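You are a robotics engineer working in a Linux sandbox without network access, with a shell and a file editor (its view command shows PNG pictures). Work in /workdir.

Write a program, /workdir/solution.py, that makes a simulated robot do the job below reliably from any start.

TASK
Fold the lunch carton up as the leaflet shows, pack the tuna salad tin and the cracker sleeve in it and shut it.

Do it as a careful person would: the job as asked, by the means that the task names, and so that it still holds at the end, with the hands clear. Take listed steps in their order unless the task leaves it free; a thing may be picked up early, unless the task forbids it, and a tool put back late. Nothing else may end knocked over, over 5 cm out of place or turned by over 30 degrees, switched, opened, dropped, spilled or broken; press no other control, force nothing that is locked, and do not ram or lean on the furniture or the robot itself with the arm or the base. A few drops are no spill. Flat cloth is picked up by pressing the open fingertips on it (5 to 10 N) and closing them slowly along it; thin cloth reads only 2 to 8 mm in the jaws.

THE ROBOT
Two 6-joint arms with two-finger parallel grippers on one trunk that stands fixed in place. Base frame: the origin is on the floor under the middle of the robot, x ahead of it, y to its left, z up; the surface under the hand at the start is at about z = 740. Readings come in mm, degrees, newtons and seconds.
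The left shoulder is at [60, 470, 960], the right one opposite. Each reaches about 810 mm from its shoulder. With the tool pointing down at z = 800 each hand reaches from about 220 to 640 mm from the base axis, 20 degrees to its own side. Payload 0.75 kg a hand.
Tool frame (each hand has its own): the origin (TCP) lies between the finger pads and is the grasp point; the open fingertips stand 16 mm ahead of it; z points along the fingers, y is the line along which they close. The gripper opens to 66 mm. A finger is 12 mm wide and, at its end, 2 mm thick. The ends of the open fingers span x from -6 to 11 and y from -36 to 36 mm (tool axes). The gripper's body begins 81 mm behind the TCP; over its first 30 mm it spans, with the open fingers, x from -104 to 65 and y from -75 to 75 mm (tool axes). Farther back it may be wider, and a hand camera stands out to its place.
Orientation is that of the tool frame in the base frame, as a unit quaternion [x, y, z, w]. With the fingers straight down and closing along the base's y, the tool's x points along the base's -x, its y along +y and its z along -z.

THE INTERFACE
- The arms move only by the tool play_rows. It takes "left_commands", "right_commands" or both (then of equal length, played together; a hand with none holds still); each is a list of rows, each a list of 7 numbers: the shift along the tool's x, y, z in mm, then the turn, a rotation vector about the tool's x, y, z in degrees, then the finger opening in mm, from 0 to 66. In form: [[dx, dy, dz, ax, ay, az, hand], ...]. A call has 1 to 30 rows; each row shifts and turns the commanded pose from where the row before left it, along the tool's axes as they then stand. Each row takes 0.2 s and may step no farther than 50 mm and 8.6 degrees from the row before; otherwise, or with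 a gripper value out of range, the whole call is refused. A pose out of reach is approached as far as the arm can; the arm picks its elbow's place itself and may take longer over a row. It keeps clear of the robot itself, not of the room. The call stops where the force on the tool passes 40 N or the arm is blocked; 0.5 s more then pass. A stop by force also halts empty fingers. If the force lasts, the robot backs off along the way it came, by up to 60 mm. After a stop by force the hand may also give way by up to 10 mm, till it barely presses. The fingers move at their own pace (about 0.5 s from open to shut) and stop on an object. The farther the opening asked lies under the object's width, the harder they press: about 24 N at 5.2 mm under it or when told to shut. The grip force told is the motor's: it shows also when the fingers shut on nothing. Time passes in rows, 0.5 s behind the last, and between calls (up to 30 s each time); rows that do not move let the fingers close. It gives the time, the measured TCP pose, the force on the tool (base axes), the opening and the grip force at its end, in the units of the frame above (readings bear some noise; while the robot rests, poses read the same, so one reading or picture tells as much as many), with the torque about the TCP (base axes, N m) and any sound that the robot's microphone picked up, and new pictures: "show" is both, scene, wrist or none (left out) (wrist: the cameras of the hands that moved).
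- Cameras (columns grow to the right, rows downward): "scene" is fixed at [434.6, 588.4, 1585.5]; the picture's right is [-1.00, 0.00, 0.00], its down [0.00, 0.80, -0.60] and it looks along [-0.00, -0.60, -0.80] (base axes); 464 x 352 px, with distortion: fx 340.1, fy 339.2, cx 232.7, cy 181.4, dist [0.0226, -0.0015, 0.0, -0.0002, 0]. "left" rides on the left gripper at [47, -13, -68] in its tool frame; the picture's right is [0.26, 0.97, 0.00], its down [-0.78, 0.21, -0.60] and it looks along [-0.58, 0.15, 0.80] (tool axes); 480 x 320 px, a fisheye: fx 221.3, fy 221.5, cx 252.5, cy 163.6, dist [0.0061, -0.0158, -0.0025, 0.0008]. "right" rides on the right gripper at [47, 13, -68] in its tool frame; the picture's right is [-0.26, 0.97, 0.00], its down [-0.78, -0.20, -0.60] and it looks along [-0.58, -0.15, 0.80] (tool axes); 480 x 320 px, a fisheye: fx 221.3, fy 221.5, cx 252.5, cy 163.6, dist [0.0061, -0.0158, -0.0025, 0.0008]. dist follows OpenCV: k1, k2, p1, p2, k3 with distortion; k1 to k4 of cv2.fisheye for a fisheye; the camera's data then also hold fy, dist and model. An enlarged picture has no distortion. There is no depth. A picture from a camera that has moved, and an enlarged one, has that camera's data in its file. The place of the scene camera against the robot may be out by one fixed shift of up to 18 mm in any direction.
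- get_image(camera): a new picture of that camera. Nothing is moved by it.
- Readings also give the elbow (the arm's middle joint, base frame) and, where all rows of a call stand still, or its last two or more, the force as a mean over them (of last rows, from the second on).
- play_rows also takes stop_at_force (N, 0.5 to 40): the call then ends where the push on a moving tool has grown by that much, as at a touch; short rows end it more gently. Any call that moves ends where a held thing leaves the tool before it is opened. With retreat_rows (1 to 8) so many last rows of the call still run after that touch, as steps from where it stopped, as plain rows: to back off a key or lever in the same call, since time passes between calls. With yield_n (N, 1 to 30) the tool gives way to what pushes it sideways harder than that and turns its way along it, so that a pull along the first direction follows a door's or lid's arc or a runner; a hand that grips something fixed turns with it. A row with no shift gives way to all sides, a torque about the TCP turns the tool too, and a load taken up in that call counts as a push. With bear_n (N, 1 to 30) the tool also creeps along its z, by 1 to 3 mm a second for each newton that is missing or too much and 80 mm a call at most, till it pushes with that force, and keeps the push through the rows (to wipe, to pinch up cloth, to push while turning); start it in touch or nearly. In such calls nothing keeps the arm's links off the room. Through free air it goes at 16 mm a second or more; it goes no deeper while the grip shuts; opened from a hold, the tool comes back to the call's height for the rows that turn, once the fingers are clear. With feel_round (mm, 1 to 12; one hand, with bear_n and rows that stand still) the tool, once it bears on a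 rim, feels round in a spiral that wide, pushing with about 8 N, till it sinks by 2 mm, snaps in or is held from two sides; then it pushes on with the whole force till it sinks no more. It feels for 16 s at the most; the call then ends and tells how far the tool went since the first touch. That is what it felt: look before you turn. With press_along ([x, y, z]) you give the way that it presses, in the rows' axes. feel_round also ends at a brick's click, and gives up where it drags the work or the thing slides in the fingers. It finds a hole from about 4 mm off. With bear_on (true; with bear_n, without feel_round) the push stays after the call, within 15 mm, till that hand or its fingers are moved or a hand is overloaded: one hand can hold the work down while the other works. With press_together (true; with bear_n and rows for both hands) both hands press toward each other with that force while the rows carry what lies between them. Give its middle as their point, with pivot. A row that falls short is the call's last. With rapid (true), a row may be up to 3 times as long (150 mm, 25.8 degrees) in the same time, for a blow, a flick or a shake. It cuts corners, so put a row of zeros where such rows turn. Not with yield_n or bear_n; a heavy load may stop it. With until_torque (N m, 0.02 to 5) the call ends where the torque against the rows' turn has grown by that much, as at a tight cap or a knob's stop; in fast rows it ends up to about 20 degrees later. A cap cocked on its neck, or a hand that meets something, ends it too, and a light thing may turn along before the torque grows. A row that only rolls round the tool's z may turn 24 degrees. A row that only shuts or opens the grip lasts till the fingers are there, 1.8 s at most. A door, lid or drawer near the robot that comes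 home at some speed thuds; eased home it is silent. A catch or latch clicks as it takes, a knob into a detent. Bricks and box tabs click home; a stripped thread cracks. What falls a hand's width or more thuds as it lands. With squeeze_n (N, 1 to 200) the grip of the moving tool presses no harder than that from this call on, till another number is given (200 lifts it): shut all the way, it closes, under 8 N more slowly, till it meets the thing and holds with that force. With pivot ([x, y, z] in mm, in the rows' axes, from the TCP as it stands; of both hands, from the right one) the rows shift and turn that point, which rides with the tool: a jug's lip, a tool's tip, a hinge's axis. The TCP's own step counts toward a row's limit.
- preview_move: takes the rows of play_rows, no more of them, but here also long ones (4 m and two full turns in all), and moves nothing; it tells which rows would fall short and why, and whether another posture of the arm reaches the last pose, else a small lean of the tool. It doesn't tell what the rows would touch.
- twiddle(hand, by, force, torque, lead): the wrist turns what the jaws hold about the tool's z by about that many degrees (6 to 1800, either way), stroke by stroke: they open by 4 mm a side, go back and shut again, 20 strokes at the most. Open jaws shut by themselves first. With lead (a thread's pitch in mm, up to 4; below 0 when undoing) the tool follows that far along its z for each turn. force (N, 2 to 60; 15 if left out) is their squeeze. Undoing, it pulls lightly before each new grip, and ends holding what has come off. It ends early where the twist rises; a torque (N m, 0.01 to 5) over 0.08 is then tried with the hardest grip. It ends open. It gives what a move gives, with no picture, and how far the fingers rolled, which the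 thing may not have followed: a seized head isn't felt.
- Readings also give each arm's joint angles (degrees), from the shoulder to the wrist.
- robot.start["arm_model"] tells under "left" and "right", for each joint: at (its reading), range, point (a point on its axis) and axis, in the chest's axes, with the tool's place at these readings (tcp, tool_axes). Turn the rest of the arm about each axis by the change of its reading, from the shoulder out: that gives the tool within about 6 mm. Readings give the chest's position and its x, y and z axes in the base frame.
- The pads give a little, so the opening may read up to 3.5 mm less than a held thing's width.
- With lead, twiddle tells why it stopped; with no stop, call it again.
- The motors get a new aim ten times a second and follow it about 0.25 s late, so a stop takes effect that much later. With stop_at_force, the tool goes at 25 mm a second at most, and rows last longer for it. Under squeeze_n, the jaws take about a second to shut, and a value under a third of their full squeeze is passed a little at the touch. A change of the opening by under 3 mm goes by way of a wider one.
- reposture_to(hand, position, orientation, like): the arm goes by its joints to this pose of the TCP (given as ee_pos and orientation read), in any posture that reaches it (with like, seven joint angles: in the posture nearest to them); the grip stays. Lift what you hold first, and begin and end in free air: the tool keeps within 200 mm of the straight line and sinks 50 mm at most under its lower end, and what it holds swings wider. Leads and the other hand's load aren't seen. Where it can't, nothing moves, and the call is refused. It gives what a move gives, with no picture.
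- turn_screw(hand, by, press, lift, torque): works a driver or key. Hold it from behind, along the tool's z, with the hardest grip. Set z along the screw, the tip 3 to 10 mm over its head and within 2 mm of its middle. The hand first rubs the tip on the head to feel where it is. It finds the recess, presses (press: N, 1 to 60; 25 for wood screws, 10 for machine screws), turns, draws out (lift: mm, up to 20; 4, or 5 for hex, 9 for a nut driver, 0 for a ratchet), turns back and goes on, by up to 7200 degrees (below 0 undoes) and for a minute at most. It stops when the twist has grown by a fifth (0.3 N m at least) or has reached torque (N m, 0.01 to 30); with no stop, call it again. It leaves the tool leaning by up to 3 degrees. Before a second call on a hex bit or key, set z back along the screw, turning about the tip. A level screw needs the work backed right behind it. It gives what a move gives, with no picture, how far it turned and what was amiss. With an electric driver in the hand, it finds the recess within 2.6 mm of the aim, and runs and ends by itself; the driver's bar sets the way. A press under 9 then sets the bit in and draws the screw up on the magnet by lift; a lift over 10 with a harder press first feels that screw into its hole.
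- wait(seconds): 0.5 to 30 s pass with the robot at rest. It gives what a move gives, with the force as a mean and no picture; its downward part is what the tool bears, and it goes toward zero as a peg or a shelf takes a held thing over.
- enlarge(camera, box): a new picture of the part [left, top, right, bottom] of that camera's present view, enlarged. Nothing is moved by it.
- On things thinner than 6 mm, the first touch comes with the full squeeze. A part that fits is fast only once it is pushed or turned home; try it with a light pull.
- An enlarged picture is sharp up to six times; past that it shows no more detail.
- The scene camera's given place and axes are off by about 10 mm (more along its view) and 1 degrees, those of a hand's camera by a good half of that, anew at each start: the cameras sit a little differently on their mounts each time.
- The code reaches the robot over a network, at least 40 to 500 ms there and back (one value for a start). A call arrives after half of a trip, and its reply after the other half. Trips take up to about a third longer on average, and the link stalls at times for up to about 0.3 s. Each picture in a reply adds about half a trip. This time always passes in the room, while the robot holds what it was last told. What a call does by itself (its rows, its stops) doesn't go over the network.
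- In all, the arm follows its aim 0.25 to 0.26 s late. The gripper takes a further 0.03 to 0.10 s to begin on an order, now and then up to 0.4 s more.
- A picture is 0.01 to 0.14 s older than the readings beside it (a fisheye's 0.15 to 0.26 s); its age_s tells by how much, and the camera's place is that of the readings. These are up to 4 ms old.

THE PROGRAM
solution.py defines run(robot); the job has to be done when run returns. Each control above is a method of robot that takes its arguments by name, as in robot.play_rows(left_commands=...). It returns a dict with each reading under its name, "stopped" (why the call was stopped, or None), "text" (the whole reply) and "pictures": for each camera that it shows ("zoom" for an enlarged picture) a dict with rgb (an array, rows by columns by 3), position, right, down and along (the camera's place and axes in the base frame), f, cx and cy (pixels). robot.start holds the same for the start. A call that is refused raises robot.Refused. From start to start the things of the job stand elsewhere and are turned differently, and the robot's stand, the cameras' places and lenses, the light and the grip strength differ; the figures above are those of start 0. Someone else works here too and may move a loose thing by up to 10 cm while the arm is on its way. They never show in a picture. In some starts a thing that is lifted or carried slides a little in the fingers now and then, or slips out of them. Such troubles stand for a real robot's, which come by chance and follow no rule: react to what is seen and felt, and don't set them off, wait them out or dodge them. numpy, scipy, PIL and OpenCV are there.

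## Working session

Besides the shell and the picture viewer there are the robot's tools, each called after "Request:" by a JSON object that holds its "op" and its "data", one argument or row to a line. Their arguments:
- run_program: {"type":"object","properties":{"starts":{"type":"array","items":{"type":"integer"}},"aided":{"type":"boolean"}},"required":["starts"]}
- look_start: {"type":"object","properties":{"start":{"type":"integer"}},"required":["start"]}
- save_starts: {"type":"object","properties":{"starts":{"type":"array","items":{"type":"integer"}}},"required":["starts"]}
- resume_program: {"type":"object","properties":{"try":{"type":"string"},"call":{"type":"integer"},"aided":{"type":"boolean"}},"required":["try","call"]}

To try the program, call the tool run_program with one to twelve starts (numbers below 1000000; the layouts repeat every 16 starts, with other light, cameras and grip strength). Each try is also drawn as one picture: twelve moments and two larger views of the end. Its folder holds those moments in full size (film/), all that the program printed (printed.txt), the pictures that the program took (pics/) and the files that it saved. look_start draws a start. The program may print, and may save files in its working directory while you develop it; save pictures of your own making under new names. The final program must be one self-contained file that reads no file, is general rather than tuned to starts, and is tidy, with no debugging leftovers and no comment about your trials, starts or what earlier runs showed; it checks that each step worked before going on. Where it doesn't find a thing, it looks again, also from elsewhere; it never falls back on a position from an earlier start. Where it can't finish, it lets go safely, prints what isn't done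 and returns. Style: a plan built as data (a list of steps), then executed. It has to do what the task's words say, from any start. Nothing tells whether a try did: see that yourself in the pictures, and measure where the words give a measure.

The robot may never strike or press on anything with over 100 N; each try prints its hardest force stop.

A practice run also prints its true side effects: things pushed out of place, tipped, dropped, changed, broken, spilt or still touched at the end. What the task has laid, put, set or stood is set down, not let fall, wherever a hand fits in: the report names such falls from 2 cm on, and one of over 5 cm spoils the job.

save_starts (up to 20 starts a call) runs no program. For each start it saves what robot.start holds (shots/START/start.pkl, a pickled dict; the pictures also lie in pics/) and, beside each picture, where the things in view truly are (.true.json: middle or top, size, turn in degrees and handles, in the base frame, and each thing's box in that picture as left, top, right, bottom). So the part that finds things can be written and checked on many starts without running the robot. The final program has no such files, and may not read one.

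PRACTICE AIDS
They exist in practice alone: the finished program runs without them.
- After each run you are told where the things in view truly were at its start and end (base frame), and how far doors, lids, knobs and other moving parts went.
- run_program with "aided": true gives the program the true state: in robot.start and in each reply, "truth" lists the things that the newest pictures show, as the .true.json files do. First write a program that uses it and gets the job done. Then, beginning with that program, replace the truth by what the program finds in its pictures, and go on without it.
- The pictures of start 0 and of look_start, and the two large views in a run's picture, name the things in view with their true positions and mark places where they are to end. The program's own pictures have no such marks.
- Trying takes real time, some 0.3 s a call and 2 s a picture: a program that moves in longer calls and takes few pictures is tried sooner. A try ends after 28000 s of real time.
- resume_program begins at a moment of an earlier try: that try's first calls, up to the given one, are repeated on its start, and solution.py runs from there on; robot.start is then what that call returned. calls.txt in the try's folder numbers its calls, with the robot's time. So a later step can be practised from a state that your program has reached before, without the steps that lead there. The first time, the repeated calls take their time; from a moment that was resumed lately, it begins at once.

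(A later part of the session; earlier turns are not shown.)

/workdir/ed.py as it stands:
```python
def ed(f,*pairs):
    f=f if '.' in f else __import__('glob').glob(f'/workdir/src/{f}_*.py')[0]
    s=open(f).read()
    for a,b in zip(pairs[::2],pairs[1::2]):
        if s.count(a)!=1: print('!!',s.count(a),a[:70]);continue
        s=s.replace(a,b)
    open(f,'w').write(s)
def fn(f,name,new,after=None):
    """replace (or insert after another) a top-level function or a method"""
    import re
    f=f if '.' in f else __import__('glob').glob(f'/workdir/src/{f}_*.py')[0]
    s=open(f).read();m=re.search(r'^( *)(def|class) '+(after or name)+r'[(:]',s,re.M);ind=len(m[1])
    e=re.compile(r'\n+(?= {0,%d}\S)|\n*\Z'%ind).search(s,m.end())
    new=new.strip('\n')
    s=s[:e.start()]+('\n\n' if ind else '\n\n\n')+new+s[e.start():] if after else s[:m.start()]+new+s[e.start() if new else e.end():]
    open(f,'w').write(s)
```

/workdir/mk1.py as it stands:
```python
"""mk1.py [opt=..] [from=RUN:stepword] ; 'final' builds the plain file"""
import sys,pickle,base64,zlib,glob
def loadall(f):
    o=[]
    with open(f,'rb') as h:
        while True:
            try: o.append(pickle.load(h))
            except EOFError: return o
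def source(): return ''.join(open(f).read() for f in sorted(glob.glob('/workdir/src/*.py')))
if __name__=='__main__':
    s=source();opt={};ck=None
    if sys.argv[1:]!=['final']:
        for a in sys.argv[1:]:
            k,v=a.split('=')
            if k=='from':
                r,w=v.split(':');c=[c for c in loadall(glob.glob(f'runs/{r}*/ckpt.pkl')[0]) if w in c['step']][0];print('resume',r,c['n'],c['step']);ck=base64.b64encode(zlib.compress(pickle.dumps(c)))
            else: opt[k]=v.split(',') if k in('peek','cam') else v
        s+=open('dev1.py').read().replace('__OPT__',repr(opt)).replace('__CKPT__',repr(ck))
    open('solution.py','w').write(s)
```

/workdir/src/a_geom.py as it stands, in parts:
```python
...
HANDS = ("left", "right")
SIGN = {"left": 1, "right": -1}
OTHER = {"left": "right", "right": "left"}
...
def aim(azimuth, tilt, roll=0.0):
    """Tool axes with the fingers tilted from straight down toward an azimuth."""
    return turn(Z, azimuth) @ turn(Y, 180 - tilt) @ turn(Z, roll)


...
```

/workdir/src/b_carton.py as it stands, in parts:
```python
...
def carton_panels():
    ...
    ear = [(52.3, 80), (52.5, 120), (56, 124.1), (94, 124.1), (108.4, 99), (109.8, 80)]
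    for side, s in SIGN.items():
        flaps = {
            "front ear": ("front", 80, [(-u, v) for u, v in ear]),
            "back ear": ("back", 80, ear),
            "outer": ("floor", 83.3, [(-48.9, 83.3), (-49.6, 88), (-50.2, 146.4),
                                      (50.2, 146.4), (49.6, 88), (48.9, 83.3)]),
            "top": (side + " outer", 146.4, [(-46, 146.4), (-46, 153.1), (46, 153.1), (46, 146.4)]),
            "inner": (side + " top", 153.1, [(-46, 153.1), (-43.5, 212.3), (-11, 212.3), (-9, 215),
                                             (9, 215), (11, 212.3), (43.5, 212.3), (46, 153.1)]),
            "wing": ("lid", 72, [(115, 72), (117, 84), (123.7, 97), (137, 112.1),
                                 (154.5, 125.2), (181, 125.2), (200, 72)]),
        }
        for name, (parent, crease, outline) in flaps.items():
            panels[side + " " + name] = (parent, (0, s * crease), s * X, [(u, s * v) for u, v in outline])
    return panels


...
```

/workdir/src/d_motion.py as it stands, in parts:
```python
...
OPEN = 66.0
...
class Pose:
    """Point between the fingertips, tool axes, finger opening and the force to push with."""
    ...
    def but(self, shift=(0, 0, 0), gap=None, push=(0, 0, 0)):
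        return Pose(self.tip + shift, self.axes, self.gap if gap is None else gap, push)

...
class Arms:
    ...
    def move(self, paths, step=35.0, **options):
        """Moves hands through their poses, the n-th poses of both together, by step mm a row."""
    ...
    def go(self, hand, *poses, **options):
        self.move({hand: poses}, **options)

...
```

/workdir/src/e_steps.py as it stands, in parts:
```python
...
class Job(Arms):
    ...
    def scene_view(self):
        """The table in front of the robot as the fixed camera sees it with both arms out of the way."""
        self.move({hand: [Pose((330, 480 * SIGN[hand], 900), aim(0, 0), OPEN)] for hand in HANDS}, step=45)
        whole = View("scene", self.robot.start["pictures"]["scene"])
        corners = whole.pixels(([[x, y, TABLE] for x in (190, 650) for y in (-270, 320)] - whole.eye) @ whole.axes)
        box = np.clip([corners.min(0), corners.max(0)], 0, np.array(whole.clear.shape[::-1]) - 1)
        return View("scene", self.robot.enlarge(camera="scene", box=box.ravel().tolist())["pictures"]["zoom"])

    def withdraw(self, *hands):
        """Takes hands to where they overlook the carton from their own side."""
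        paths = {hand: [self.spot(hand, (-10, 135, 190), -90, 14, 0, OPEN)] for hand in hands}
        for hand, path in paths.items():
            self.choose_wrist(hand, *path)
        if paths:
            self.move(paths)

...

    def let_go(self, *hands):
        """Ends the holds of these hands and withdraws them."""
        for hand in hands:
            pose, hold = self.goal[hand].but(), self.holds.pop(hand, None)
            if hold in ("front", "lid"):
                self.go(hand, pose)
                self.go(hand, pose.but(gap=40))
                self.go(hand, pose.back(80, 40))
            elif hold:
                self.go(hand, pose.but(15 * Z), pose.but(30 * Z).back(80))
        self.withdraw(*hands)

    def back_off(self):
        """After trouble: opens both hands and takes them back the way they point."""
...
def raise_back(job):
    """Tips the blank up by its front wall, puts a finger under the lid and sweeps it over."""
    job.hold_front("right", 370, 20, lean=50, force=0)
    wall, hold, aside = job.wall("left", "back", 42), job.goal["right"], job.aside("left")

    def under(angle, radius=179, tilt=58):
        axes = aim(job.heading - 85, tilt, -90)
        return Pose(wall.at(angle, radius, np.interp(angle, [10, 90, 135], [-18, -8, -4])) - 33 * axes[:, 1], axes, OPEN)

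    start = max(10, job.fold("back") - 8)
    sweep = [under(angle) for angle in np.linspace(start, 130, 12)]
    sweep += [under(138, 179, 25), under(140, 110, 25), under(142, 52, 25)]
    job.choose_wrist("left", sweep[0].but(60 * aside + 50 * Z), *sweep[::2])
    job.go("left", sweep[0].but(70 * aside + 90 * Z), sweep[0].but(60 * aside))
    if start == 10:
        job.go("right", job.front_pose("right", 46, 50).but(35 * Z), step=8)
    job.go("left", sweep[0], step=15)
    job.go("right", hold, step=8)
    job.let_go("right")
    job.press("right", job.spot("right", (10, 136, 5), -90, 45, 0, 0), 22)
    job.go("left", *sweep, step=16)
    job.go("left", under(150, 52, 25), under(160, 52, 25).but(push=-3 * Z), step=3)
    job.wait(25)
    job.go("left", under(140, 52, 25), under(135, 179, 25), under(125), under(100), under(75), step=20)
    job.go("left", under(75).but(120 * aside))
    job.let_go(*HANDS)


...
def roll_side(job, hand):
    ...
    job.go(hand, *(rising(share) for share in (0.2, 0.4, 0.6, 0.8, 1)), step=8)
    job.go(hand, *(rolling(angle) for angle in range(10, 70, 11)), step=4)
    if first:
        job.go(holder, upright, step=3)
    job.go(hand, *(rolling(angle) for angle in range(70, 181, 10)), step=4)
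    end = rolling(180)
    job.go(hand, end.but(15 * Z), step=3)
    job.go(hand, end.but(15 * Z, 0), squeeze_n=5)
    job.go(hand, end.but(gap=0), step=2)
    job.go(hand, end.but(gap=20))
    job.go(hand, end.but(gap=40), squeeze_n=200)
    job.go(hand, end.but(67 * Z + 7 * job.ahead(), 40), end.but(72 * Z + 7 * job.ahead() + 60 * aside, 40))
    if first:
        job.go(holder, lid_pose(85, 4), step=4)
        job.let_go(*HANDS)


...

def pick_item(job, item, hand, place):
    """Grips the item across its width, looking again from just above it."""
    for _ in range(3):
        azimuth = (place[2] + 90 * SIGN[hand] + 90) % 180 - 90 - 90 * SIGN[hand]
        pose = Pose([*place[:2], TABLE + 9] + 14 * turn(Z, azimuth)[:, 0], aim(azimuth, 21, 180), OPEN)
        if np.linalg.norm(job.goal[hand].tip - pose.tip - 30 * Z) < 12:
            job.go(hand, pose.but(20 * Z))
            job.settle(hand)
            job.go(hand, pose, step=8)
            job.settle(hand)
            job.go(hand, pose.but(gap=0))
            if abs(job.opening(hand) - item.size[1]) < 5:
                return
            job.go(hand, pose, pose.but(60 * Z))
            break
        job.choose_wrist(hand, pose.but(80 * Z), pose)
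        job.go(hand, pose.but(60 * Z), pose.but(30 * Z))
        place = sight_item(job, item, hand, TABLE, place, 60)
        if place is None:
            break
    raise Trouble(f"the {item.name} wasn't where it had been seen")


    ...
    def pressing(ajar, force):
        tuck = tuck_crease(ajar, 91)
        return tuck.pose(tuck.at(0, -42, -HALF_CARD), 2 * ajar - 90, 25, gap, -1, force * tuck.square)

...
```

Request:
{"op": "resume_program", "data": {
  "try": "073_start0",
  "call": 290,
  "aided": true
}}

```text
start 0: the program ran to its end; ended at 658 s after 85 calls; force stops 0; side effects: lunch carton front is still touched; picture: runs/075_start0/film.png
truly, at the start (base frame, mm): lunch carton middle [382.0, -1.0, 741.0], turned -92.0 degrees; tuna salad tin middle [433.0, 342.0, 749.0], turned -69.0 degrees; lunch carton inside top [386.0, -1.0, 743.0], turned -92.0 degrees; cracker sleeve middle [360.0, -313.0, 749.0], turned -81.0 degrees; lunch carton left front ear middle [306.0, 102.0, 741.0], turned to -0.0 degrees (shut 90.0, open 0.0); lunch carton left outer wall middle [386.0, 114.0, 741.0], turned to -0.0 degrees (shut 90.0, open 0.0); lunch carton left wall top middle [387.0, 148.0, 741.0], turned to -0.0 degrees (shut 90.0, open 0.0); lunch carton left inner wall middle [388.0, 182.0, 741.0], turned to -0.0 degrees (shut 90.0, open 0.0); lunch carton right wall top middle [377.0, -151.0, 741.0], turned to -0.0 degrees (shut 90.0, open 0.0); lunch carton right front ear middle [300.0, -100.0, 741.0], turned to -0.0 degrees (shut 90.0, open 0.0); lunch carton right inner wall middle [376.0, -185.0, 741.0], turned to -0.0 degrees (shut 90.0, open 0.0); lunch carton right outer wall middle [378.0, -116.0, 741.0],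 turned to -0.0 degrees (shut 90.0, open 0.0); lunch carton front wall middle [302.0, 1.0, 741.0], turned to 0.0 degrees (shut 90.0, open 0.0); lunch carton left back ear middle [464.0, 97.0, 741.0], turned to 0.0 degrees (shut 90.0, open 0.0); lunch carton right back ear middle [458.0, -105.0, 741.0], turned to 0.0 degrees (shut 90.0, open 0.0); lunch carton back wall middle [463.0, -4.0, 741.0], turned to -0.0 degrees (shut 90.0, open 0.0)
truly, at the end (base frame, mm): lunch carton middle [404.0, 11.0, 742.0], turned -89.0 degrees; tuna salad tin middle [433.0, 342.0, 749.0], turned -69.0 degrees; lunch carton inside top [408.0, 11.0, 743.0], turned -89.0 degrees; cracker sleeve middle [360.0, -313.0, 749.0], turned -81.0 degrees; lunch carton right front ear middle [377.0, -68.0, 772.0], turned to 94.7 degrees (shut 90.0, open 0.0); lunch carton front wall middle [354.0, 10.0, 773.0], turned to 87.6 degrees (shut 90.0, open 0.0); lunch carton right back ear middle [434.0, -76.0, 771.0], turned to 69.9 degrees (shut 90.0, open 0.0); lunch carton right outer wall middle [406.0, -104.0, 742.0], turned to 0.3 degrees (shut 90.0, open 0.0); lunch carton back wall middle [453.0, 12.0, 773.0], turned to 90.6 degrees (shut 90.0, open 0.0); lunch carton left lid wing middle [450.0, 107.0, 852.0], turned to -1.4 degrees (shut 90.0, open 0.0); lunch carton lid middle [452.0, 12.0, 852.0], turned to 0.2 degrees (shut 90.0, open 0.0); lunch carton right lid wing middle [453.0, -83.0, 852.0], turned to 0.8 degrees (shut 90.0, open 0.0); lunch carton left inner wall middle [402.0, 87.0, 774.0], turned to 86.5 degrees (shut 90.0, open 0.0); lunch carton left wall top middle [402.0, 91.0, 804.0], turned to 92.9 degrees (shut 90.0, open 0.0); lunch carton left outer wall middle [402.0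, 94.0, 773.0], turned to 89.6 degrees (shut 90.0, open 0.0); lunch carton tuck flap middle [450.0, 12.0, 927.0], turned to 0.2 degrees (shut 90.0, open 0.0)
truly, parts that move: lunch carton left front ear turns from 90 (shut) to 0 (open) degrees: -0 at the start, -0 to 99.5 on the way, 89.4 at the end; lunch carton left outer wall turns from 90 (shut) to 0 (open) degrees: -0 at the start, -0 to 90.6 on the way, 89.6 at the end; lunch carton left wall top turns from 90 (shut) to 0 (open) degrees: -0 at the start, -0 to 98.9 on the way, 92.9 at the end; lunch carton left inner wall turns from 90 (shut) to 0 (open) degrees: -0 at the start, -0 to 109.8 on the way, 86.5 at the end; lunch carton right wall top turns from 90 (shut) to 0 (open) degrees: -0 at the start, -0 to 0.9 on the way, 0.8 at the end; lunch carton right front ear turns from 90 (shut) to 0 (open) degrees: -0 at the start, -0 to 94.9 on the way, 94.7 at the end; lunch carton right inner wall turns from 90 (shut) to 0 (open) degrees: -0 at the start, -0 to 0.7 on the way, 0.7 at the end; lunch carton right outer wall turns from 90 (shut) to 0 (open) degrees: -0 at the start, -0 to 0.9 on the way, 0.3 at the end
```

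```bash
cd /workdir; cut -c1-160 runs/075*/log.txt | head -34; grep roll_side:[34] runs/075*/moves.txt | cut -c1-120
```

```text
STEP roll the left inner wall in 290 0
  LOOK 300 [405.4  13.7   8.6] err [ 0.3  0.9 -0.5] ag 0.73 tilt 0 F=88 B=75(nan) 
  LOOK 310 [397.1   8.    7.1] err [-7.1 -3.  -2.1] ag 0.46 tilt 0 F=92(nan) B=81(84) lo=45(28) 
   PEEK 315 roll_side:38 [403.    8.   10.4] 0 B=89 L=9 lo=90 lt=67 li=11
      miss [3.4 3.1 1.7] 60.8
   PEEK 317 roll_side:38 [403.    8.   10.4] 0 lt=86
      miss [2.9 0.4 3.1] 61.0
   PEEK 319 roll_side:38 [404.1   9.2  10.2] 0 B=91 L=6 lt=94 li=22
      miss [ 4.  -0.6  4.2] 52.8
   PEEK 321 roll_side:38 [404.7   9.1  10.7] 0 lfe=96 lt=99 li=36
      miss [ 2.5 -1.3  4.8] 44.5
   PEEK 323 roll_side:38 [404.   10.   10.4] 0 lfe=94 li=61
      miss [ 2.5 -0.5  3.2] 27.7
   TEXT 324 roll_side:38 ['stopped in row 5 (left hand): the held thing left the tool; the comman']
   PEEK 328 roll_side:38 [405.   12.    9.6] 0 lfe=90 lt=70 li=107
   PEEK 330 roll_side:40 [405.   12.4   9.8] 0
   PEEK 332 roll_side:41 [405.   12.    9.6] 0 li=110
   PEEK 334 roll_side:42 [406.2  10.    9.2] 0 lt=78 li=102
   PEEK 336 roll_side:43 [406.2  10.    9.2] 0
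   PEEK 338 roll_side:44 [406.2  10.    9.2] 0
   PEEK 340 roll_side:45 [405.7  11.    9.5] 0
   PEEK 342 roll_side:47 [404.   11.2   9.9] 4 L=1
  LOOK 351 [404.9  11.    9.9] err [-1.3  0.9 -0.1] ag 0.66 tilt 0 F=88(nan) B=88(nan) lfe=100(90) lo=90 lt=82(79) li=68(100) 
STEP latch the left tab 351 621.1
  LOOK 363 [399.2  11.7   1.3] err [-0.6  0.7 -0.3] ag 0.57 tilt 0 F=87 B=90 
   TEXT 368 press:5 ['heard: click']
  LOOK 375 [399.5  11.1   0.7] err [ 0.5  1.1 -0.6] ag 0.58 tilt 0 F=90(88) B=90 lt=81(93) li=101(86) 
STEP raise the right side wall 375 657.4
306 roll_side:32 r at [ 57.9 -43.  126.4] miss [ 1.3 -1.  -0.8] F [10.7  4.3 -0.9] g 2.0 
311 roll_side:34 l at [ -2.  105.2  75.4] miss [ 3.   1.9 -0.6] F [-2.3  4.5  3.9] g 55.9 
312 roll_side:35 l at [-1.9 70.6 63.3] miss [3.1 4.4 0.1] F [-2.2  6.6  2.4] g 55.8 
313 roll_side:37 r at [ 42.  -43.5 126.1] miss [ 2.9 -3.2 -0.6] F [8.  1.9 0.8] g 2.0 
327 roll_side:38 l at [ 1.7 82.3 16.2] miss [ 1.7 -0.5  0.6] F [-3.   7.3  2.6] g 16.0 
329 roll_side:40 l at [ 0.1 80.7 30.1] miss [ 0.1 -2.2 -0.5] F [ 0.6 -3.5 -4.7] g 16.0 
331 roll_side:41 l at [ 0.1 81.8 31.1] miss [ 0.1 -1.1  0.5] F [-1.2  2.  -0.1] g 10.0 
333 roll_side:42 l at [ 2.6 79.7 28.7] miss [ 2.6 -3.1 13.1] F [-1.9  1.2 13.8] g 10.0 
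335 roll_side:43 l at [ 2.6 80.  28.8] miss [ 2.6 -2.9 13.2] F [-0.6  3.6  0.3] g 19.8 
337 roll_side:44 l at [ 2.8 80.  28.9] miss [ 2.8 -2.8 13.3] F [-0.3  1.  -0.2] g 39.8 
339 roll_side:45 l at [  9.  142.2  88.5] miss [ 1.5 -0.6  0.9] F [ 3.2 -6.7 -2.5] g 39.8 
341 roll_side:47 r at [ 52.8 -40.7 126.5] miss [-2.7  1.3 -0.7] F [-8.4 -3.3  2.5] g 2.0 
```

```bash
cd /workdir; python3 - <<'E'
from ed import *
ed('e','job.go(hand, end.but(gap=0), step=2)\n    job.go(hand, end.but(gap=20))\n    job.go(hand, end.but(gap=40)','job.go(hand, end.but(4 * Z, 0), step=2)\n    job.go(hand, end.but(8 * Z, 20))\n    job.go(hand, end.but(12 * Z, 40)',
'''        self.move({hand: [Pose((330, 480 * SIGN[hand], 900), aim(0, 0), OPEN)] for hand in HANDS}, step=45)
''','''        self.move({hand: [Pose((330, 480 * SIGN[hand], 900), aim(0, 0), OPEN)] for hand in HANDS}, step=45)
''','def withdraw(self, *hands):','def withdraw(self, *hands, v=135):','(-10, 135, 190)','(-10, v, 190)',
'''    pick_item(job, item, hand, place)
''','''    job.withdraw(OTHER[hand], v=260)
    pick_item(job, item, hand, place)
''','''    job.let_go("right")
    job.go("left", pressing(6''','''    job.let_go("right", v=240)
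    job.go("left", pressing(6''','def let_go(self, *hands):','def let_go(self, *hands, v=135):','''        self.withdraw(*hands)

    def back_off''','''        self.withdraw(*hands, v=v)

    def back_off''')
ed('b','(-9, 215),','(-9, 217),','(9, 215)','(9, 217)')
E
python3 lk.py 074_0:308,347 075_0:351,375;  python3 mk1.py override=1 once=1 from=075_start0:"raise the right"
```

```text
resume 075_start0 375 raise the right side wall
```

View /workdir/v/m.png

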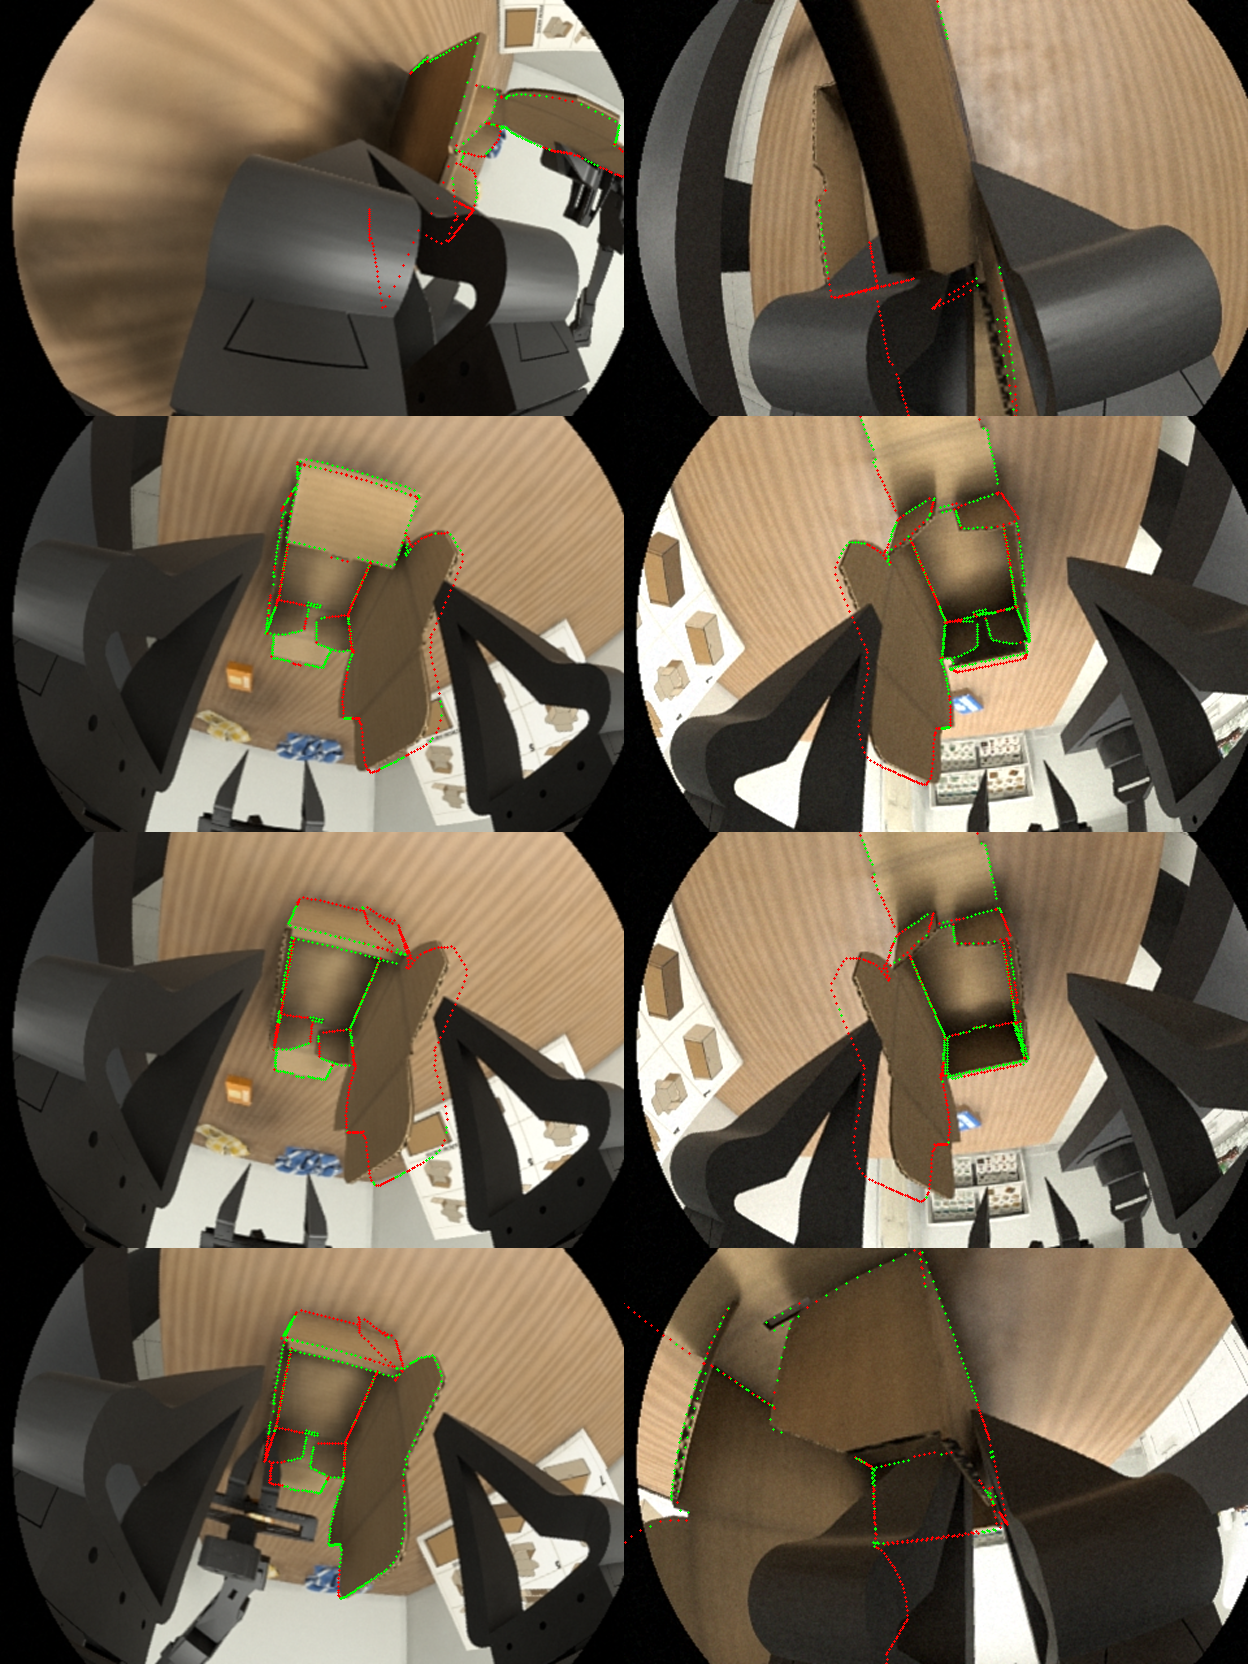

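Request:
{"op": "resume_program", "data": {
  "try": "075_start0",
  "call": 375,
  "aided": true
}}

```text
start 0: the program ran to its end; ended at 1142 s after 265 calls; force stops 0; side effects: none; picture: runs/076_start0/film.png
truly, at the start (base frame, mm): lunch carton middle [382.0, -1.0, 741.0], turned -92.0 degrees; tuna salad tin middle [433.0, 342.0, 749.0], turned -69.0 degrees; lunch carton inside top [386.0, -1.0, 743.0], turned -92.0 degrees; cracker sleeve middle [360.0, -313.0, 749.0], turned -81.0 degrees; lunch carton left front ear middle [306.0, 102.0, 741.0], turned to -0.0 degrees (shut 90.0, open 0.0); lunch carton left outer wall middle [386.0, 114.0, 741.0], turned to -0.0 degrees (shut 90.0, open 0.0); lunch carton left wall top middle [387.0, 148.0, 741.0], turned to -0.0 degrees (shut 90.0, open 0.0); lunch carton left inner wall middle [388.0, 182.0, 741.0], turned to -0.0 degrees (shut 90.0, open 0.0); lunch carton right wall top middle [377.0, -151.0, 741.0], turned to -0.0 degrees (shut 90.0, open 0.0); lunch carton right front ear middle [300.0, -100.0, 741.0], turned to -0.0 degrees (shut 90.0, open 0.0); lunch carton right inner wall middle [376.0, -185.0, 741.0], turned to -0.0 degrees (shut 90.0, open 0.0); lunch carton right outer wall middle [378.0, -116.0, 741.0], turned to -0.0 degrees (shut 90.0, open 0.0); lunch carton front wall middle [302.0, 1.0, 741.0], turned to 0.0 degrees (shut 90.0, open 0.0); lunch carton left back ear middle [464.0, 97.0, 741.0], turned to 0.0 degrees (shut 90.0, open 0.0); lunch carton right back ear middle [458.0, -105.0, 741.0], turned to 0.0 degrees (shut 90.0, open 0.0); lunch carton back wall middle [463.0, -4.0, 741.0], turned to -0.0 degrees (shut 90.0, open 0.0)
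truly, at the end (base frame, mm): lunch carton middle [347.0, 12.0, 741.0], turned -88.0 degrees; tuna salad tin middle [350.0, -19.0, 752.0], turned 2.0 degrees; cracker sleeve middle [348.0, 38.0, 752.0], turned -177.0 degrees; lunch carton right lid wing middle [350.0, -59.0, 826.0], turned to 92.2 degrees (shut 90.0, open 0.0); lunch carton left lid wing middle [344.0, 83.0, 826.0], turned to 92.7 degrees (shut 90.0, open 0.0); lunch carton right wall top middle [350.0, -68.0, 804.0], turned to 94.5 degrees (shut 90.0, open 0.0); lunch carton left wall top middle [343.0, 93.0, 804.0], turned to 93.4 degrees (shut 90.0, open 0.0); lunch carton tuck flap middle [309.0, 11.0, 865.0], turned to 76.3 degrees (shut 90.0, open 0.0); lunch carton lid middle [364.0, 13.0, 841.0], turned to 38.7 degrees (shut 90.0, open 0.0); lunch carton right outer wall middle [350.0, -71.0, 773.0], turned to 89.6 degrees (shut 90.0, open 0.0); lunch carton left outer wall middle [343.0, 96.0, 773.0], turned to 89.6 degrees (shut 90.0, open 0.0); lunch carton back wall middle [395.0, 14.0, 773.0], turned to 91.2 degrees (shut 90.0, open 0.0); lunch carton front wall middle [296.0, 10.0, 773.0], turned to 87.3 degrees (shut 90.0, open 0.0)
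truly, parts that move: lunch carton left front ear turns from 90 (shut) to 0 (open) degrees: -0 at the start, -0 to 99.5 on the way, 89.4 at the end; lunch carton left outer wall turns from 90 (shut) to 0 (open) degrees: -0 at the start, -0 to 90.6 on the way, 89.6 at the end; lunch carton left wall top turns from 90 (shut) to 0 (open) degrees: -0 at the start, -0 to 98.9 on the way, 93.4 at the end; lunch carton left inner wall turns from 90 (shut) to 0 (open) degrees: -0 at the start, -0 to 109.8 on the way, 85.9 at the end; lunch carton right wall top turns from 90 (shut) to 0 (open) degrees: -0 at the start, -0 to 94.9 on the way, 94.5 at the end; lunch carton right front ear turns from 90 (shut) to 0 (open) degrees: -0 at the start, -0 to 94.9 on the way, 89.4 at the end; lunch carton right inner wall turns from 90 (shut) to 0 (open) degrees: -0 at the start, -0 to 109.4 on the way, 84.8 at the end; lunch carton right outer wall turns from 90 (shut) to 0 (open) degrees: -0 at the start, -0 to 90.5 on the way, 89.6 at the end
```

```bash
cd /workdir; cut -c1-160 runs/076*/log.txt | head -64
```

```text
STEP raise the right side wall 375 0
  LOOK 383 [398.6  10.9   0.6] err [ 0.6  0.9 -0.1] ag 0.62 tilt 0 F=88(nan) B=91(nan) rbe=75(70) 
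  LOOK 395 [405.1   9.3  -6.8] err [ 1.1 -1.8 -0.8] ag 0.60 tilt 0 F=89 B=91 lt=87(93) 
  LOOK 407 [409.3   8.8  -8.6] err [ 1.1 -1.3 -1.7] ag 0.51 tilt 0 F=87 B=89(84) lbe=70(89) lt=85(92) lw=-7(-1) rbe=74(77) ro=45(nan) rt=-2(nan) 
STEP roll the right inner wall in 407 710.0
   TEXT 413 roll_side:38 ['stopped in row 3 (right hand): the held thing left the tool; the comma']
  LOOK 427 [408.8  10.2  -7.7] err [ 1.   0.1 -0.7] ag 0.60 tilt 0 F=89 B=85 lbe=84(89) rfe=95(89) ro=89(nan) rt=91(77) ri=96(102) 
STEP latch the right tab 427 752.5
   TEXT 432 press:5 ['heard: click']
  LOOK 439 [409.2  11.5  -7.7] err [ 1.2  1.6 -0.4] ag 0.57 tilt 0 F=88 B=84 rt=82(92) ri=105(88) 
STEP place the tray 439 776.3
  LOOK 444 [358.6  16.6   0.5] err [ 0.6  2.6 -0.7] ag 0.60 tilt 0 F=88 B=84 
  LOOK 453 [356.2  14.   -0. ] err [ 0.2  0.9 -0.7] ag 0.63 tilt 0 F=85(nan) B=85(nan) rbe=86(89) ro=89 
STEP pack the tuna salad tin 453 791.2
  ITEM 456 tuna None [428.1 341.  -69.  749.    0. ]
  ITEM 459 tuna [428.6 339.5 -69.2] [428.1 341.  -69.  749.    0. ]
  ITEM 463 tuna [429.3 339.3 -67.6] [428.1 341.  -69.  749.    0. ]
  ITEM 487 tuna [356.7 -19.3  -1.1] [357. -18.   0. 752.   0.]
  LOOK 492 [355.9  13.7  -0.1] err [-0.   0.6 -0.8] ag 0.66 tilt 0 F=86(nan) B=84(nan) 
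STEP pack the cracker sleeve 492 847.0
  ITEM 495 crac [ 355.  -314.7  -81.5] [ 354.8 -314.   -81.   749.     0. ]
  ITEM 499 crac [ 355.6 -314.3  -80.4] [ 354.8 -314.   -81.   749.     0. ]
  ITEM 522 crac [355.3  39.1   0.2] [355.  40.   1. 752.   0.]
  LOOK 527 [355.1  13.7  -0.2] err [ 0.1 -1.4 -0.2] ag 0.67 tilt 0 F=88(nan) B=83(nan) lt=86(92) rt=98(92) 
STEP fold the right lid wing 527 896.3
  LOOK 535 [355.7  14.8   0. ] err [ 0.8 -0.2  0.1] ag 0.72 tilt 0 F=88 B=84 
  LOOK 555 [355.8  15.6  -0. ] err [ 0.8  0.6 -0. ] ag 0.70 tilt 0 F=87 B=85 rw=96(92) 
STEP fold the left lid wing 555 955.6
  LOOK 561 [354.5  17.6  -0.1] err [-0.4  0.8 -0.8] ag 0.68 tilt 0 F=87(nan) B=85(nan) ri=76(88) 
  LOOK 570 [355.3  17.7   0. ] err [ 0.3  1.  -0.6] ag 0.66 tilt 0 F=87 B=85 rbe=83(90) rt=89(95) 
  LOOK 591 [355.4  17.4   0.4] err [ 0.5  0.2 -0.5] ag 0.65 tilt 0 F=86 B=85 lw=93 
STEP fold the tuck flap 591 1027.7
  LOOK 607 [355.5  17.4   0.4] err [ 0.6  0.3 -0.5] ag 0.69 tilt 0 F=86 B=85 T=48 
STEP shut the lid 607 1052.9
  LOOK 613 [353.5  14.6   0.2] err [-0.5 -0.5 -0.4] ag 0.72 tilt 0 F=88(nan) B=84(nan) T=48 lfe=95(89) lo=96(90) lt=83(94) li=78(85) 
  LOOK 622 [353.6  12.2   1.6] err [0.7 0.1 0.3] ag 0.65 tilt 0 F=87 B=85 T=48 
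   TEXT 627 let_go:9 ['stopped in row 4 (left hand): the held thing left the tool; the comman']
  LOOK 640 [342.1  12.5   1.9] err [ 0.3  1.3 -0.4] ag 0.39 tilt 0 F=88 B=86(91) L=103(39) T=90(76) lt=99(93) 
FAILED the lid crease stands at 39 degrees
```

```bash
cd /workdir; tail -22 runs/076*/moves.txt | cut -c1-120; grep -E "^(l|r) |LOOK" runs/071*/printed.txt | tail -24 | cut -c1-130;python3 mk1.py override=1 once=1 from=076_start0:"shut" split=shut_lid:29,shut_lid:30 peek=shut_lid:28,shut_lid:29,shut_lid:3,let_go:9 cam=left,right
```

```text
593 grip:3 l at [ 72.4  49.4 237.2] miss [-2.2  0.9  0.2] F [-5.4  4.9 -1.3] g 44.0 
594 grip:4 l at [ 68.3  -3.1 177.8] miss [ 0.4  1.9 -0.1] F [-6.5  5.9  0.3] g 44.0 
598 grip:6 l at [ 66.1  -5.5 176.5] miss [-1.8 -0.5 -1.5] F [ 2.8 -3.7 -0.6] g 2.0 
599 fold_tuck:11 l at [ 47.3  -5.4 156.5] miss [ 1.6 -0.4 -0.4] F [-3.   5.8  5.8] g 2.0 
600 fold_tuck:12 l at [ 51.8  -5.3 170.2] miss [ 1.1 -0.3 -1.2] F [-0.8 -2.5 -0.9] g 2.0 
601 fold_tuck:13 l at [ 51.5  -5.4 169.7] miss [ 0.8 -0.4 -1.6] F [-1.1  1.  -3.6] g 30.0 
602 fold_tuck:14 l at [ 15.3  42.6 202.6] miss [ 3.5  0.7 -3.4] F [ 3.6 -4.  -3.3] g 30.0 
603 withdraw:6 l at [ -8.8 136.1 187.4] miss [ 1.2  1.1 -2.6] F [-4.3  4.8 -0.2] g 66.0 
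608 let_go:9 r at [ -11.6 -136.5  146.6] miss [ 1.7 -2.2 -0.7] F [ 4.6  2.1 -2.7] g 44.0 
609 withdraw:6 r at [  -8.  -135.6  188.2] miss [ 2.  -0.6 -1.8] F [-4.3 -5.2 -1.2] g 66.0 
614 press:3 r at [-25.2 -76.5  77.6] miss [-0.2 -1.5  0.6] F [-2.6 -3.9  3. ] g 0.0 
618 press:5 r at [-26.5 -74.2  65.6] miss [-1.5  0.8 -2.4] F [-1.7 -3.1 21.6] g 0.0 
623 shut_lid:26 l at [ 64.6 -19.2 194.1] miss [-0.6  0.8  6.6] F [ 4.6 -5.1  1.6] g 46.0 
624 shut_lid:27 l at [ 44.5 -18.1 152.4] miss [-0.3  1.9  2.2] F [-7.5  8.8  3. ] g 46.3 
626 shut_lid:28 l at [ -0.5 -22.8  94.9] miss [24.8 -2.8 22.5] F [ 3.9  0.7 13.1] g 47.9 
630 let_go:9 r at [ -25.6 -134.1  146.7] miss [ 0.2  0.6 -0.6] F [ 4.9  3.6 -3.7] g 0.0 
631 withdraw:6 r at [  -9.7 -239.7  189.1] miss [ 0.3  0.3 -0.9] F [ 0.1 -0.1 -2.9] g 65.8 
632 shut_lid:30 l at [-19.2 -23.7  82. ] miss [ 8.  -3.7 15.6] F [-4.8  9.  15.9] g 51.0 
634 shut_lid:32 l at [-19.9 -24.9  77.2] miss [ 7.3 -4.9 10.8] F [-0.4  0.3  7.1] g 61.6 
635 shut_lid:33 l at [-24.4 -17.9 133.7] miss [ 2.8  2.1 -2.7] F [-0.2 -0.6 -4.4] g 60.0 
636 withdraw:6 l at [-11.4 134.4 190. ] miss [-1.4 -0.6  0. ] F [ 3.4 -6.3 -0.7] g 66.0 
636 withdraw:6 r at [ -10.7 -132.3  188.8] miss [-0.7  2.7 -1.2] F [-4.5 -5.5 -0.6] g 65.8 
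  LOOK  [357.   31.1] 1.2 0 B=85 F=88 T=49 llw=100 lwt=94 riw=85 rlw=99 rwt=94
r corner t 821.7 at [-24.9 -72.7  66.8] miss [ 0.1  0.3 -1.2] F [-2.1  0.6 19.3] g 0.0
  LOOK  [357.   30.9] 0.7 0 B=85 F=88 T=49 llw=100 lwt=94 riw=84 rlw=99 rwt=95
l tuck t 829.5 at [ 45.1 -19.3 151.4] miss [-0.1  0.7  0.9] F [1.1 0.4 5.1] g 46.3
l 65 t 833.7 at [  2.3 -19.6 123.1] miss [2.  0.4 1.6] F [ 5.7 -5.5  1.9] g 46.3
  LOOK  [357.   30.7] 0.7 0 B=91 F=88 L=21 T=112 llw=100 lwt=94 riw=84 rlw=99 rwt=95
l 46 t 837.5 at [-10.3 -19.7 104.5] miss [1.4 0.3 5. ] F [ 1.4 -3.5  3.2] g 47.0
  LOOK  [357.   30.7] 0.7 0 B=91 F=88 L=38 T=115 llw=100 lwt=94 riw=84 rlw=99 rwt=95
l 36 t 839.5 at [-15.1 -19.9  95.5] miss [0. 0. 0.] F [-0.8  2.7  0.2] g 47.4
  LOOK  [356.   29.1] 1.2 0 B=91 F=88 L=46 T=115 llw=99 lwt=93 riw=84 rlw=99 rwt=95
l 28 t 841.1 at [-17.5 -20.5  93. ] miss [0. 0. 0.] F [ 0.8 -2.6  0.3] g 46.7
  LOOK  [360.   28.1] 1.4 0 B=91 F=88 L=52 T=109 llw=99 lwt=93 riw=84 rlw=101 rwt=95
  LOOK  [362.9  25.7] 1.6 0 B=91 F=88 L=70 T=103 llw=99 lwt=93 riw=84 rlw=119 rwt=95
  LOOK  [363.   25.7] 1.9 0 B=91 F=88 L=70 T=103 llw=99 lwt=93 riw=84 rlw=99 rwt=95
l press t 849.8 at [-27.7 -20.8  67.4] miss [ 0.5 -0.8  1. ] F [-3.   4.1  4.2] g 45.7
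  LOOK  [362.   26.3] 1.9 0 B=91 F=88 L=90 T=90 llw=99 lwt=93 riw=84 rlw=99 rwt=95
  LOOK  [362.   25.9] 1.9 0 B=91 F=88 L=91 T=89 llw=99 lwt=93 riw=85 rlw=99 rwt=95
  LOOK  [362.3  25.9] 1.9 0 B=91 F=84 L=91 T=88 llw=99 lwt=93 riw=85 rlw=99 rwt=95
  LOOK  [362.3  25.9] 1.9 0 B=91 F=84 L=91 T=88 llw=99 lwt=93 riw=85 rlw=99 rwt=95
  LOOK  [362.3  25.9] 1.9 0 B=91 F=84 L=91 T=88 llw=99 lwt=93 riw=85 rlw=99 rwt=95
  LOOK  [362.2  26. ] 1.8 0 L=91 T=88 liw=86 llw=99 lwt=93 riw=85 rlw=99 rwt=95
resume 076_start0 607 shut the lid
```

Request:
{"op": "resume_program", "data": {
  "try": "076_start0",
  "call": 607,
  "aided": true
}}

```text
start 0: the program ran to its end; ended at 1137 s after 42 calls; force stops 0; side effects: none; picture: runs/077_start0/film.png
truly, at the start (base frame, mm): lunch carton middle [382.0, -1.0, 741.0], turned -92.0 degrees; tuna salad tin middle [433.0, 342.0, 749.0], turned -69.0 degrees; lunch carton inside top [386.0, -1.0, 743.0], turned -92.0 degrees; cracker sleeve middle [360.0, -313.0, 749.0], turned -81.0 degrees; lunch carton left front ear middle [306.0, 102.0, 741.0], turned to -0.0 degrees (shut 90.0, open 0.0); lunch carton left outer wall middle [386.0, 114.0, 741.0], turned to -0.0 degrees (shut 90.0, open 0.0); lunch carton left wall top middle [387.0, 148.0, 741.0], turned to -0.0 degrees (shut 90.0, open 0.0); lunch carton left inner wall middle [388.0, 182.0, 741.0], turned to -0.0 degrees (shut 90.0, open 0.0); lunch carton right wall top middle [377.0, -151.0, 741.0], turned to -0.0 degrees (shut 90.0, open 0.0); lunch carton right front ear middle [300.0, -100.0, 741.0], turned to -0.0 degrees (shut 90.0, open 0.0); lunch carton right inner wall middle [376.0, -185.0, 741.0], turned to -0.0 degrees (shut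 90.0, open 0.0); lunch carton right outer wall middle [378.0, -116.0, 741.0], turned to -0.0 degrees (shut 90.0, open 0.0); lunch carton front wall middle [302.0, 1.0, 741.0], turned to 0.0 degrees (shut 90.0, open 0.0); lunch carton left back ear middle [464.0, 97.0, 741.0], turned to 0.0 degrees (shut 90.0, open 0.0); lunch carton right back ear middle [458.0, -105.0, 741.0], turned to 0.0 degrees (shut 90.0, open 0.0); lunch carton back wall middle [463.0, -4.0, 741.0], turned to -0.0 degrees (shut 90.0, open 0.0)
truly, at the end (base frame, mm): lunch carton middle [361.0, 12.0, 741.0], turned -92.0 degrees; tuna salad tin middle [356.0, -18.0, 752.0], turned -4.0 degrees; cracker sleeve middle [359.0, 36.0, 752.0], turned 179.0 degrees; lunch carton left wall top middle [364.0, 93.0, 804.0], turned to 93.6 degrees (shut 90.0, open 0.0); lunch carton right lid wing middle [365.0, -59.0, 788.0], turned to 92.4 degrees (shut 90.0, open 0.0); lunch carton left lid wing middle [369.0, 83.0, 788.0], turned to 92.4 degrees (shut 90.0, open 0.0); lunch carton left outer wall middle [364.0, 96.0, 773.0], turned to 89.6 degrees (shut 90.0, open 0.0); lunch carton right back ear middle [391.0, -76.0, 773.0], turned to 69.5 degrees (shut 90.0, open 0.0); lunch carton right front ear middle [332.0, -65.0, 772.0], turned to 94.9 degrees (shut 90.0, open 0.0); lunch carton lid middle [369.0, 12.0, 811.0], turned to 87.4 degrees (shut 90.0, open 0.0); lunch carton right wall top middle [357.0, -137.0, 742.0], turned to 0.7 degrees (shut 90.0, open 0.0); lunch carton right outer wall middle [358.0, -103.0, 742.0], turned to 0.2 degrees (shut 90.0, open 0.0); lunch carton right inner wall middle [357.0, -171.0, 743.0], turned to 0.8 degrees (shut 90.0, open 0.0); lunch carton tuck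 flap middle [319.0, 13.0, 790.0], turned to 90.6 degrees (shut 90.0, open 0.0); lunch carton front wall middle [312.0, 14.0, 773.0], turned to 89.9 degrees (shut 90.0, open 0.0); lunch carton back wall middle [413.0, 11.0, 773.0], turned to 84.5 degrees (shut 90.0, open 0.0)
truly, parts that move: lunch carton left front ear turns from 90 (shut) to 0 (open) degrees: -0 at the start, -0 to 89.4 on the way, 89.4 at the end; lunch carton left outer wall turns from 90 (shut) to 0 (open) degrees: -0 at the start, -0 to 89.9 on the way, 89.6 at the end; lunch carton left wall top turns from 90 (shut) to 0 (open) degrees: -0 at the start, -0 to 95 on the way, 93.6 at the end; lunch carton left inner wall turns from 90 (shut) to 0 (open) degrees: -0 at the start, -0 to 88.1 on the way, 85.7 at the end; lunch carton right wall top turns from 90 (shut) to 0 (open) degrees: -0 at the start, -0 to 0.8 on the way, 0.7 at the end; lunch carton right front ear turns from 90 (shut) to 0 (open) degrees: -0 at the start, -0 to 97.2 on the way, 94.9 at the end; lunch carton right inner wall turns from 90 (shut) to 0 (open) degrees: -0 at the start, -1.1 to 1.1 on the way, 0.8 at the end; lunch carton right outer wall turns from 90 (shut) to 0 (open) degrees: -0 at the start, -5 to 0.9 on the way, 0.2 at the end
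```

```bash
cd /workdir; cut -c1-160 runs/077*/log.txt | head -64; ls runs/077*/pics | grep png | tr '\n' ' '
```

```text
STEP shut the lid 607 0
   PEEK 610 let_go:9 [355.7  12.3  -0.4] 0 L=1 rbe=70 ro=1 rt=1 ri=1
  LOOK 615 [355.   11.8  -0.7] err [-0.7 -0.5 -0.2] ag 0.69 tilt 0 F=89(nan) B=84(nan) T=47 lbe=99(89) lo=96(90) lt=85(94) li=79(86) rbe=86(70) ro=92(1) rt=93(1
  LOOK 624 [354.9  12.3  -1. ] err [-0.   0.2  0.2] ag 0.64 tilt 0 F=90 B=84 T=47 ri=83(1) 
   PEEK 630 shut_lid:28 [355.9  11.7  -2. ] 0 B=91 L=73 T=103
   PEEK 633 let_go:9 [355.8  11.7  -1.8] 0
   PEEK 637 shut_lid:30 [355.8  11.7  -1.8] 0 L=81 T=98
   PEEK 641 shut_lid:32 [356.8  10.7  -1.8] 0 B=84 L=87 T=90
   PEEK 644 shut_lid:33 [356.   11.4  -2. ] 0
  LOOK 649 [356.2  10.8  -1.4] err [ 0.1 -0.5  0.4] ag 0.75 tilt 0 F=92 B=86(nan) L=88 T=92 
DONE 649 1136.7
662_right.png 664_left.png 665_right.png 669_left.png 671_right.png 678_left.png 680_right.png 685_left.png 686_right.png 688_left.png 689_right.png 692_left.png 693_right.png 697_left.png 698_right.png 700_left.png 701_right.png 704_left.png 706_right.png 
```

```bash
cd /workdir; head -3 runs/076*/calls.txt | cut -c1-150; grep -E "^ *(606|607|608)\b" runs/07[67]*/calls.txt | cut -c1-150; grep -h raise_side runs/076*/moves.txt runs/073*/moves.txt | cut -c1-110
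```

```text
1 0.8 s reposture_to
2 1.7 s reposture_to
3 4.2 s play_rows
runs/076_start0/calls.txt:606 1052.9 s wait
runs/076_start0/calls.txt:607 1053.0 s get_image
runs/076_start0/calls.txt:608 1055.4 s play_rows
runs/077_start0/calls.txt:606 1049.2 s wait
runs/077_start0/calls.txt:607 1049.4 s get_image
runs/077_start0/calls.txt:608 1050.9 s play_rows
396 raise_side:12 r at [ -15.  -227.8   97.6] miss [ 0.  -0.   0.5] F [-2.  -1.6  3.7] g 66.0 
397 raise_side:14 l at [-55.5  34.6 130.3] miss [-0.7 -0.4 -1.8] F [ 5.2 -5.  -3.3] g 2.4 
398 raise_side:15 r at [ -12.9 -124.8   87.3] miss [ 2.1 -2.1 -1.8] F [-2.6 -5.8  4.3] g 66.0 
399 raise_side:16 r at [ -14.9 -112.4   55. ] miss [ 0.1  1.4 -1.3] F [ 1.  -0.3 -6.3] g 66.0 
399 raise_side:16 l at [-45.9  34.3  47.1] miss [ 2.2 -1.5  2.7] F [-2.4  1.6 18.3] g 2.5 
400 raise_side:17 r at [-14.3 -61.8  67.8] miss [ 0.7 -2.9 -2.6] F [-3.7 -7.4  2.3] g 66.0 
401 raise_side:18 r at [ -16.1 -110.6   57. ] miss [-1.1  0.2 -1.9] F [0.3 1.4 2.7] g 66.0 
402 raise_side:19 r at [ -32.4 -198.6  103.2] miss [ 3.4 -0.9 -0.4] F [ 2.8  2.3 -3.8] g 66.0 
279 raise_side:12 l at [-12.7 229.6  94.7] miss [ 2.3  1.9 -2.4] F [-1.   2.2  3.9] g 66.0 
280 raise_side:14 r at [-68.1 -35.2 126.8] miss [ 0.3 -0.2 -1. ] F [ 5.3  3.9 -3.7] g 2.4 
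281 raise_side:15 l at [-12.5 124.7  87.8] miss [ 2.5  1.9 -1.3] F [-2.5  5.8  3.6] g 66.0 
282 raise_side:16 l at [-13.8 115.4  55.6] miss [ 1.2  1.6 -0.8] F [ 0.3  0.7 -5.9] g 66.0 
282 raise_side:16 r at [-46.8 -32.2  45.5] miss [1.1 3.5 1.1] F [-2.5  0.8 17. ] g 2.5 
283 raise_side:17 l at [-9.6 62.7 68.2] miss [ 5.4  3.8 -2.2] F [-3.8  4.9  2.5] g 66.0 
284 raise_side:18 l at [-14.8 112.5  57.8] miss [ 0.2  1.7 -1.1] F [ 1.3 -0.8  2.1] g 66.0 
285 raise_side:19 l at [-30.3 196.8 104.4] miss [ 5.5 -1.   0.8] F [ 2.6 -2.3 -4.6] g 66.0 
337 raise_side:12 l at [-15.4 228.   95.1] miss [-0.4  0.3 -2. ] F [-2.1  1.4  4.3] g 65.9 
338 raise_side:14 r at [-67.5 -36.6 127. ] miss [ 0.9 -1.6 -0.8] F [ 6.   4.8 -2. ] g 2.2 
339 raise_side:15 l at [-15.3 124.1  88.7] miss [-0.3  1.4 -0.4] F [-3.2  2.3  3.8] g 65.9 
340 raise_side:16 l at [-14.  114.5  55.3] miss [ 1.   0.7 -1.1] F [-0.8  1.6 -7.4] g 65.9 
340 raise_side:16 r at [-49.2 -35.8  47.7] miss [-0.3  2.8  3.2] F [-2.3  1.5 16.2] g 2.6 
341 raise_side:17 l at [-12.1  61.9  68.2] miss [ 2.9  3.  -2.2] F [-3.8  5.7  3.2] g 65.9 
342 raise_side:18 l at [-14.6 110.5  58.9] miss [ 0.4 -0.3  0. ] F [ 1.1 -0.9  2.8] g 65.9 
343 raise_side:19 l at [-33.2 196.2 103.5] miss [ 2.6 -1.6 -0.2] F [ 2.6 -2.4 -4.9] g 65.9 
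```

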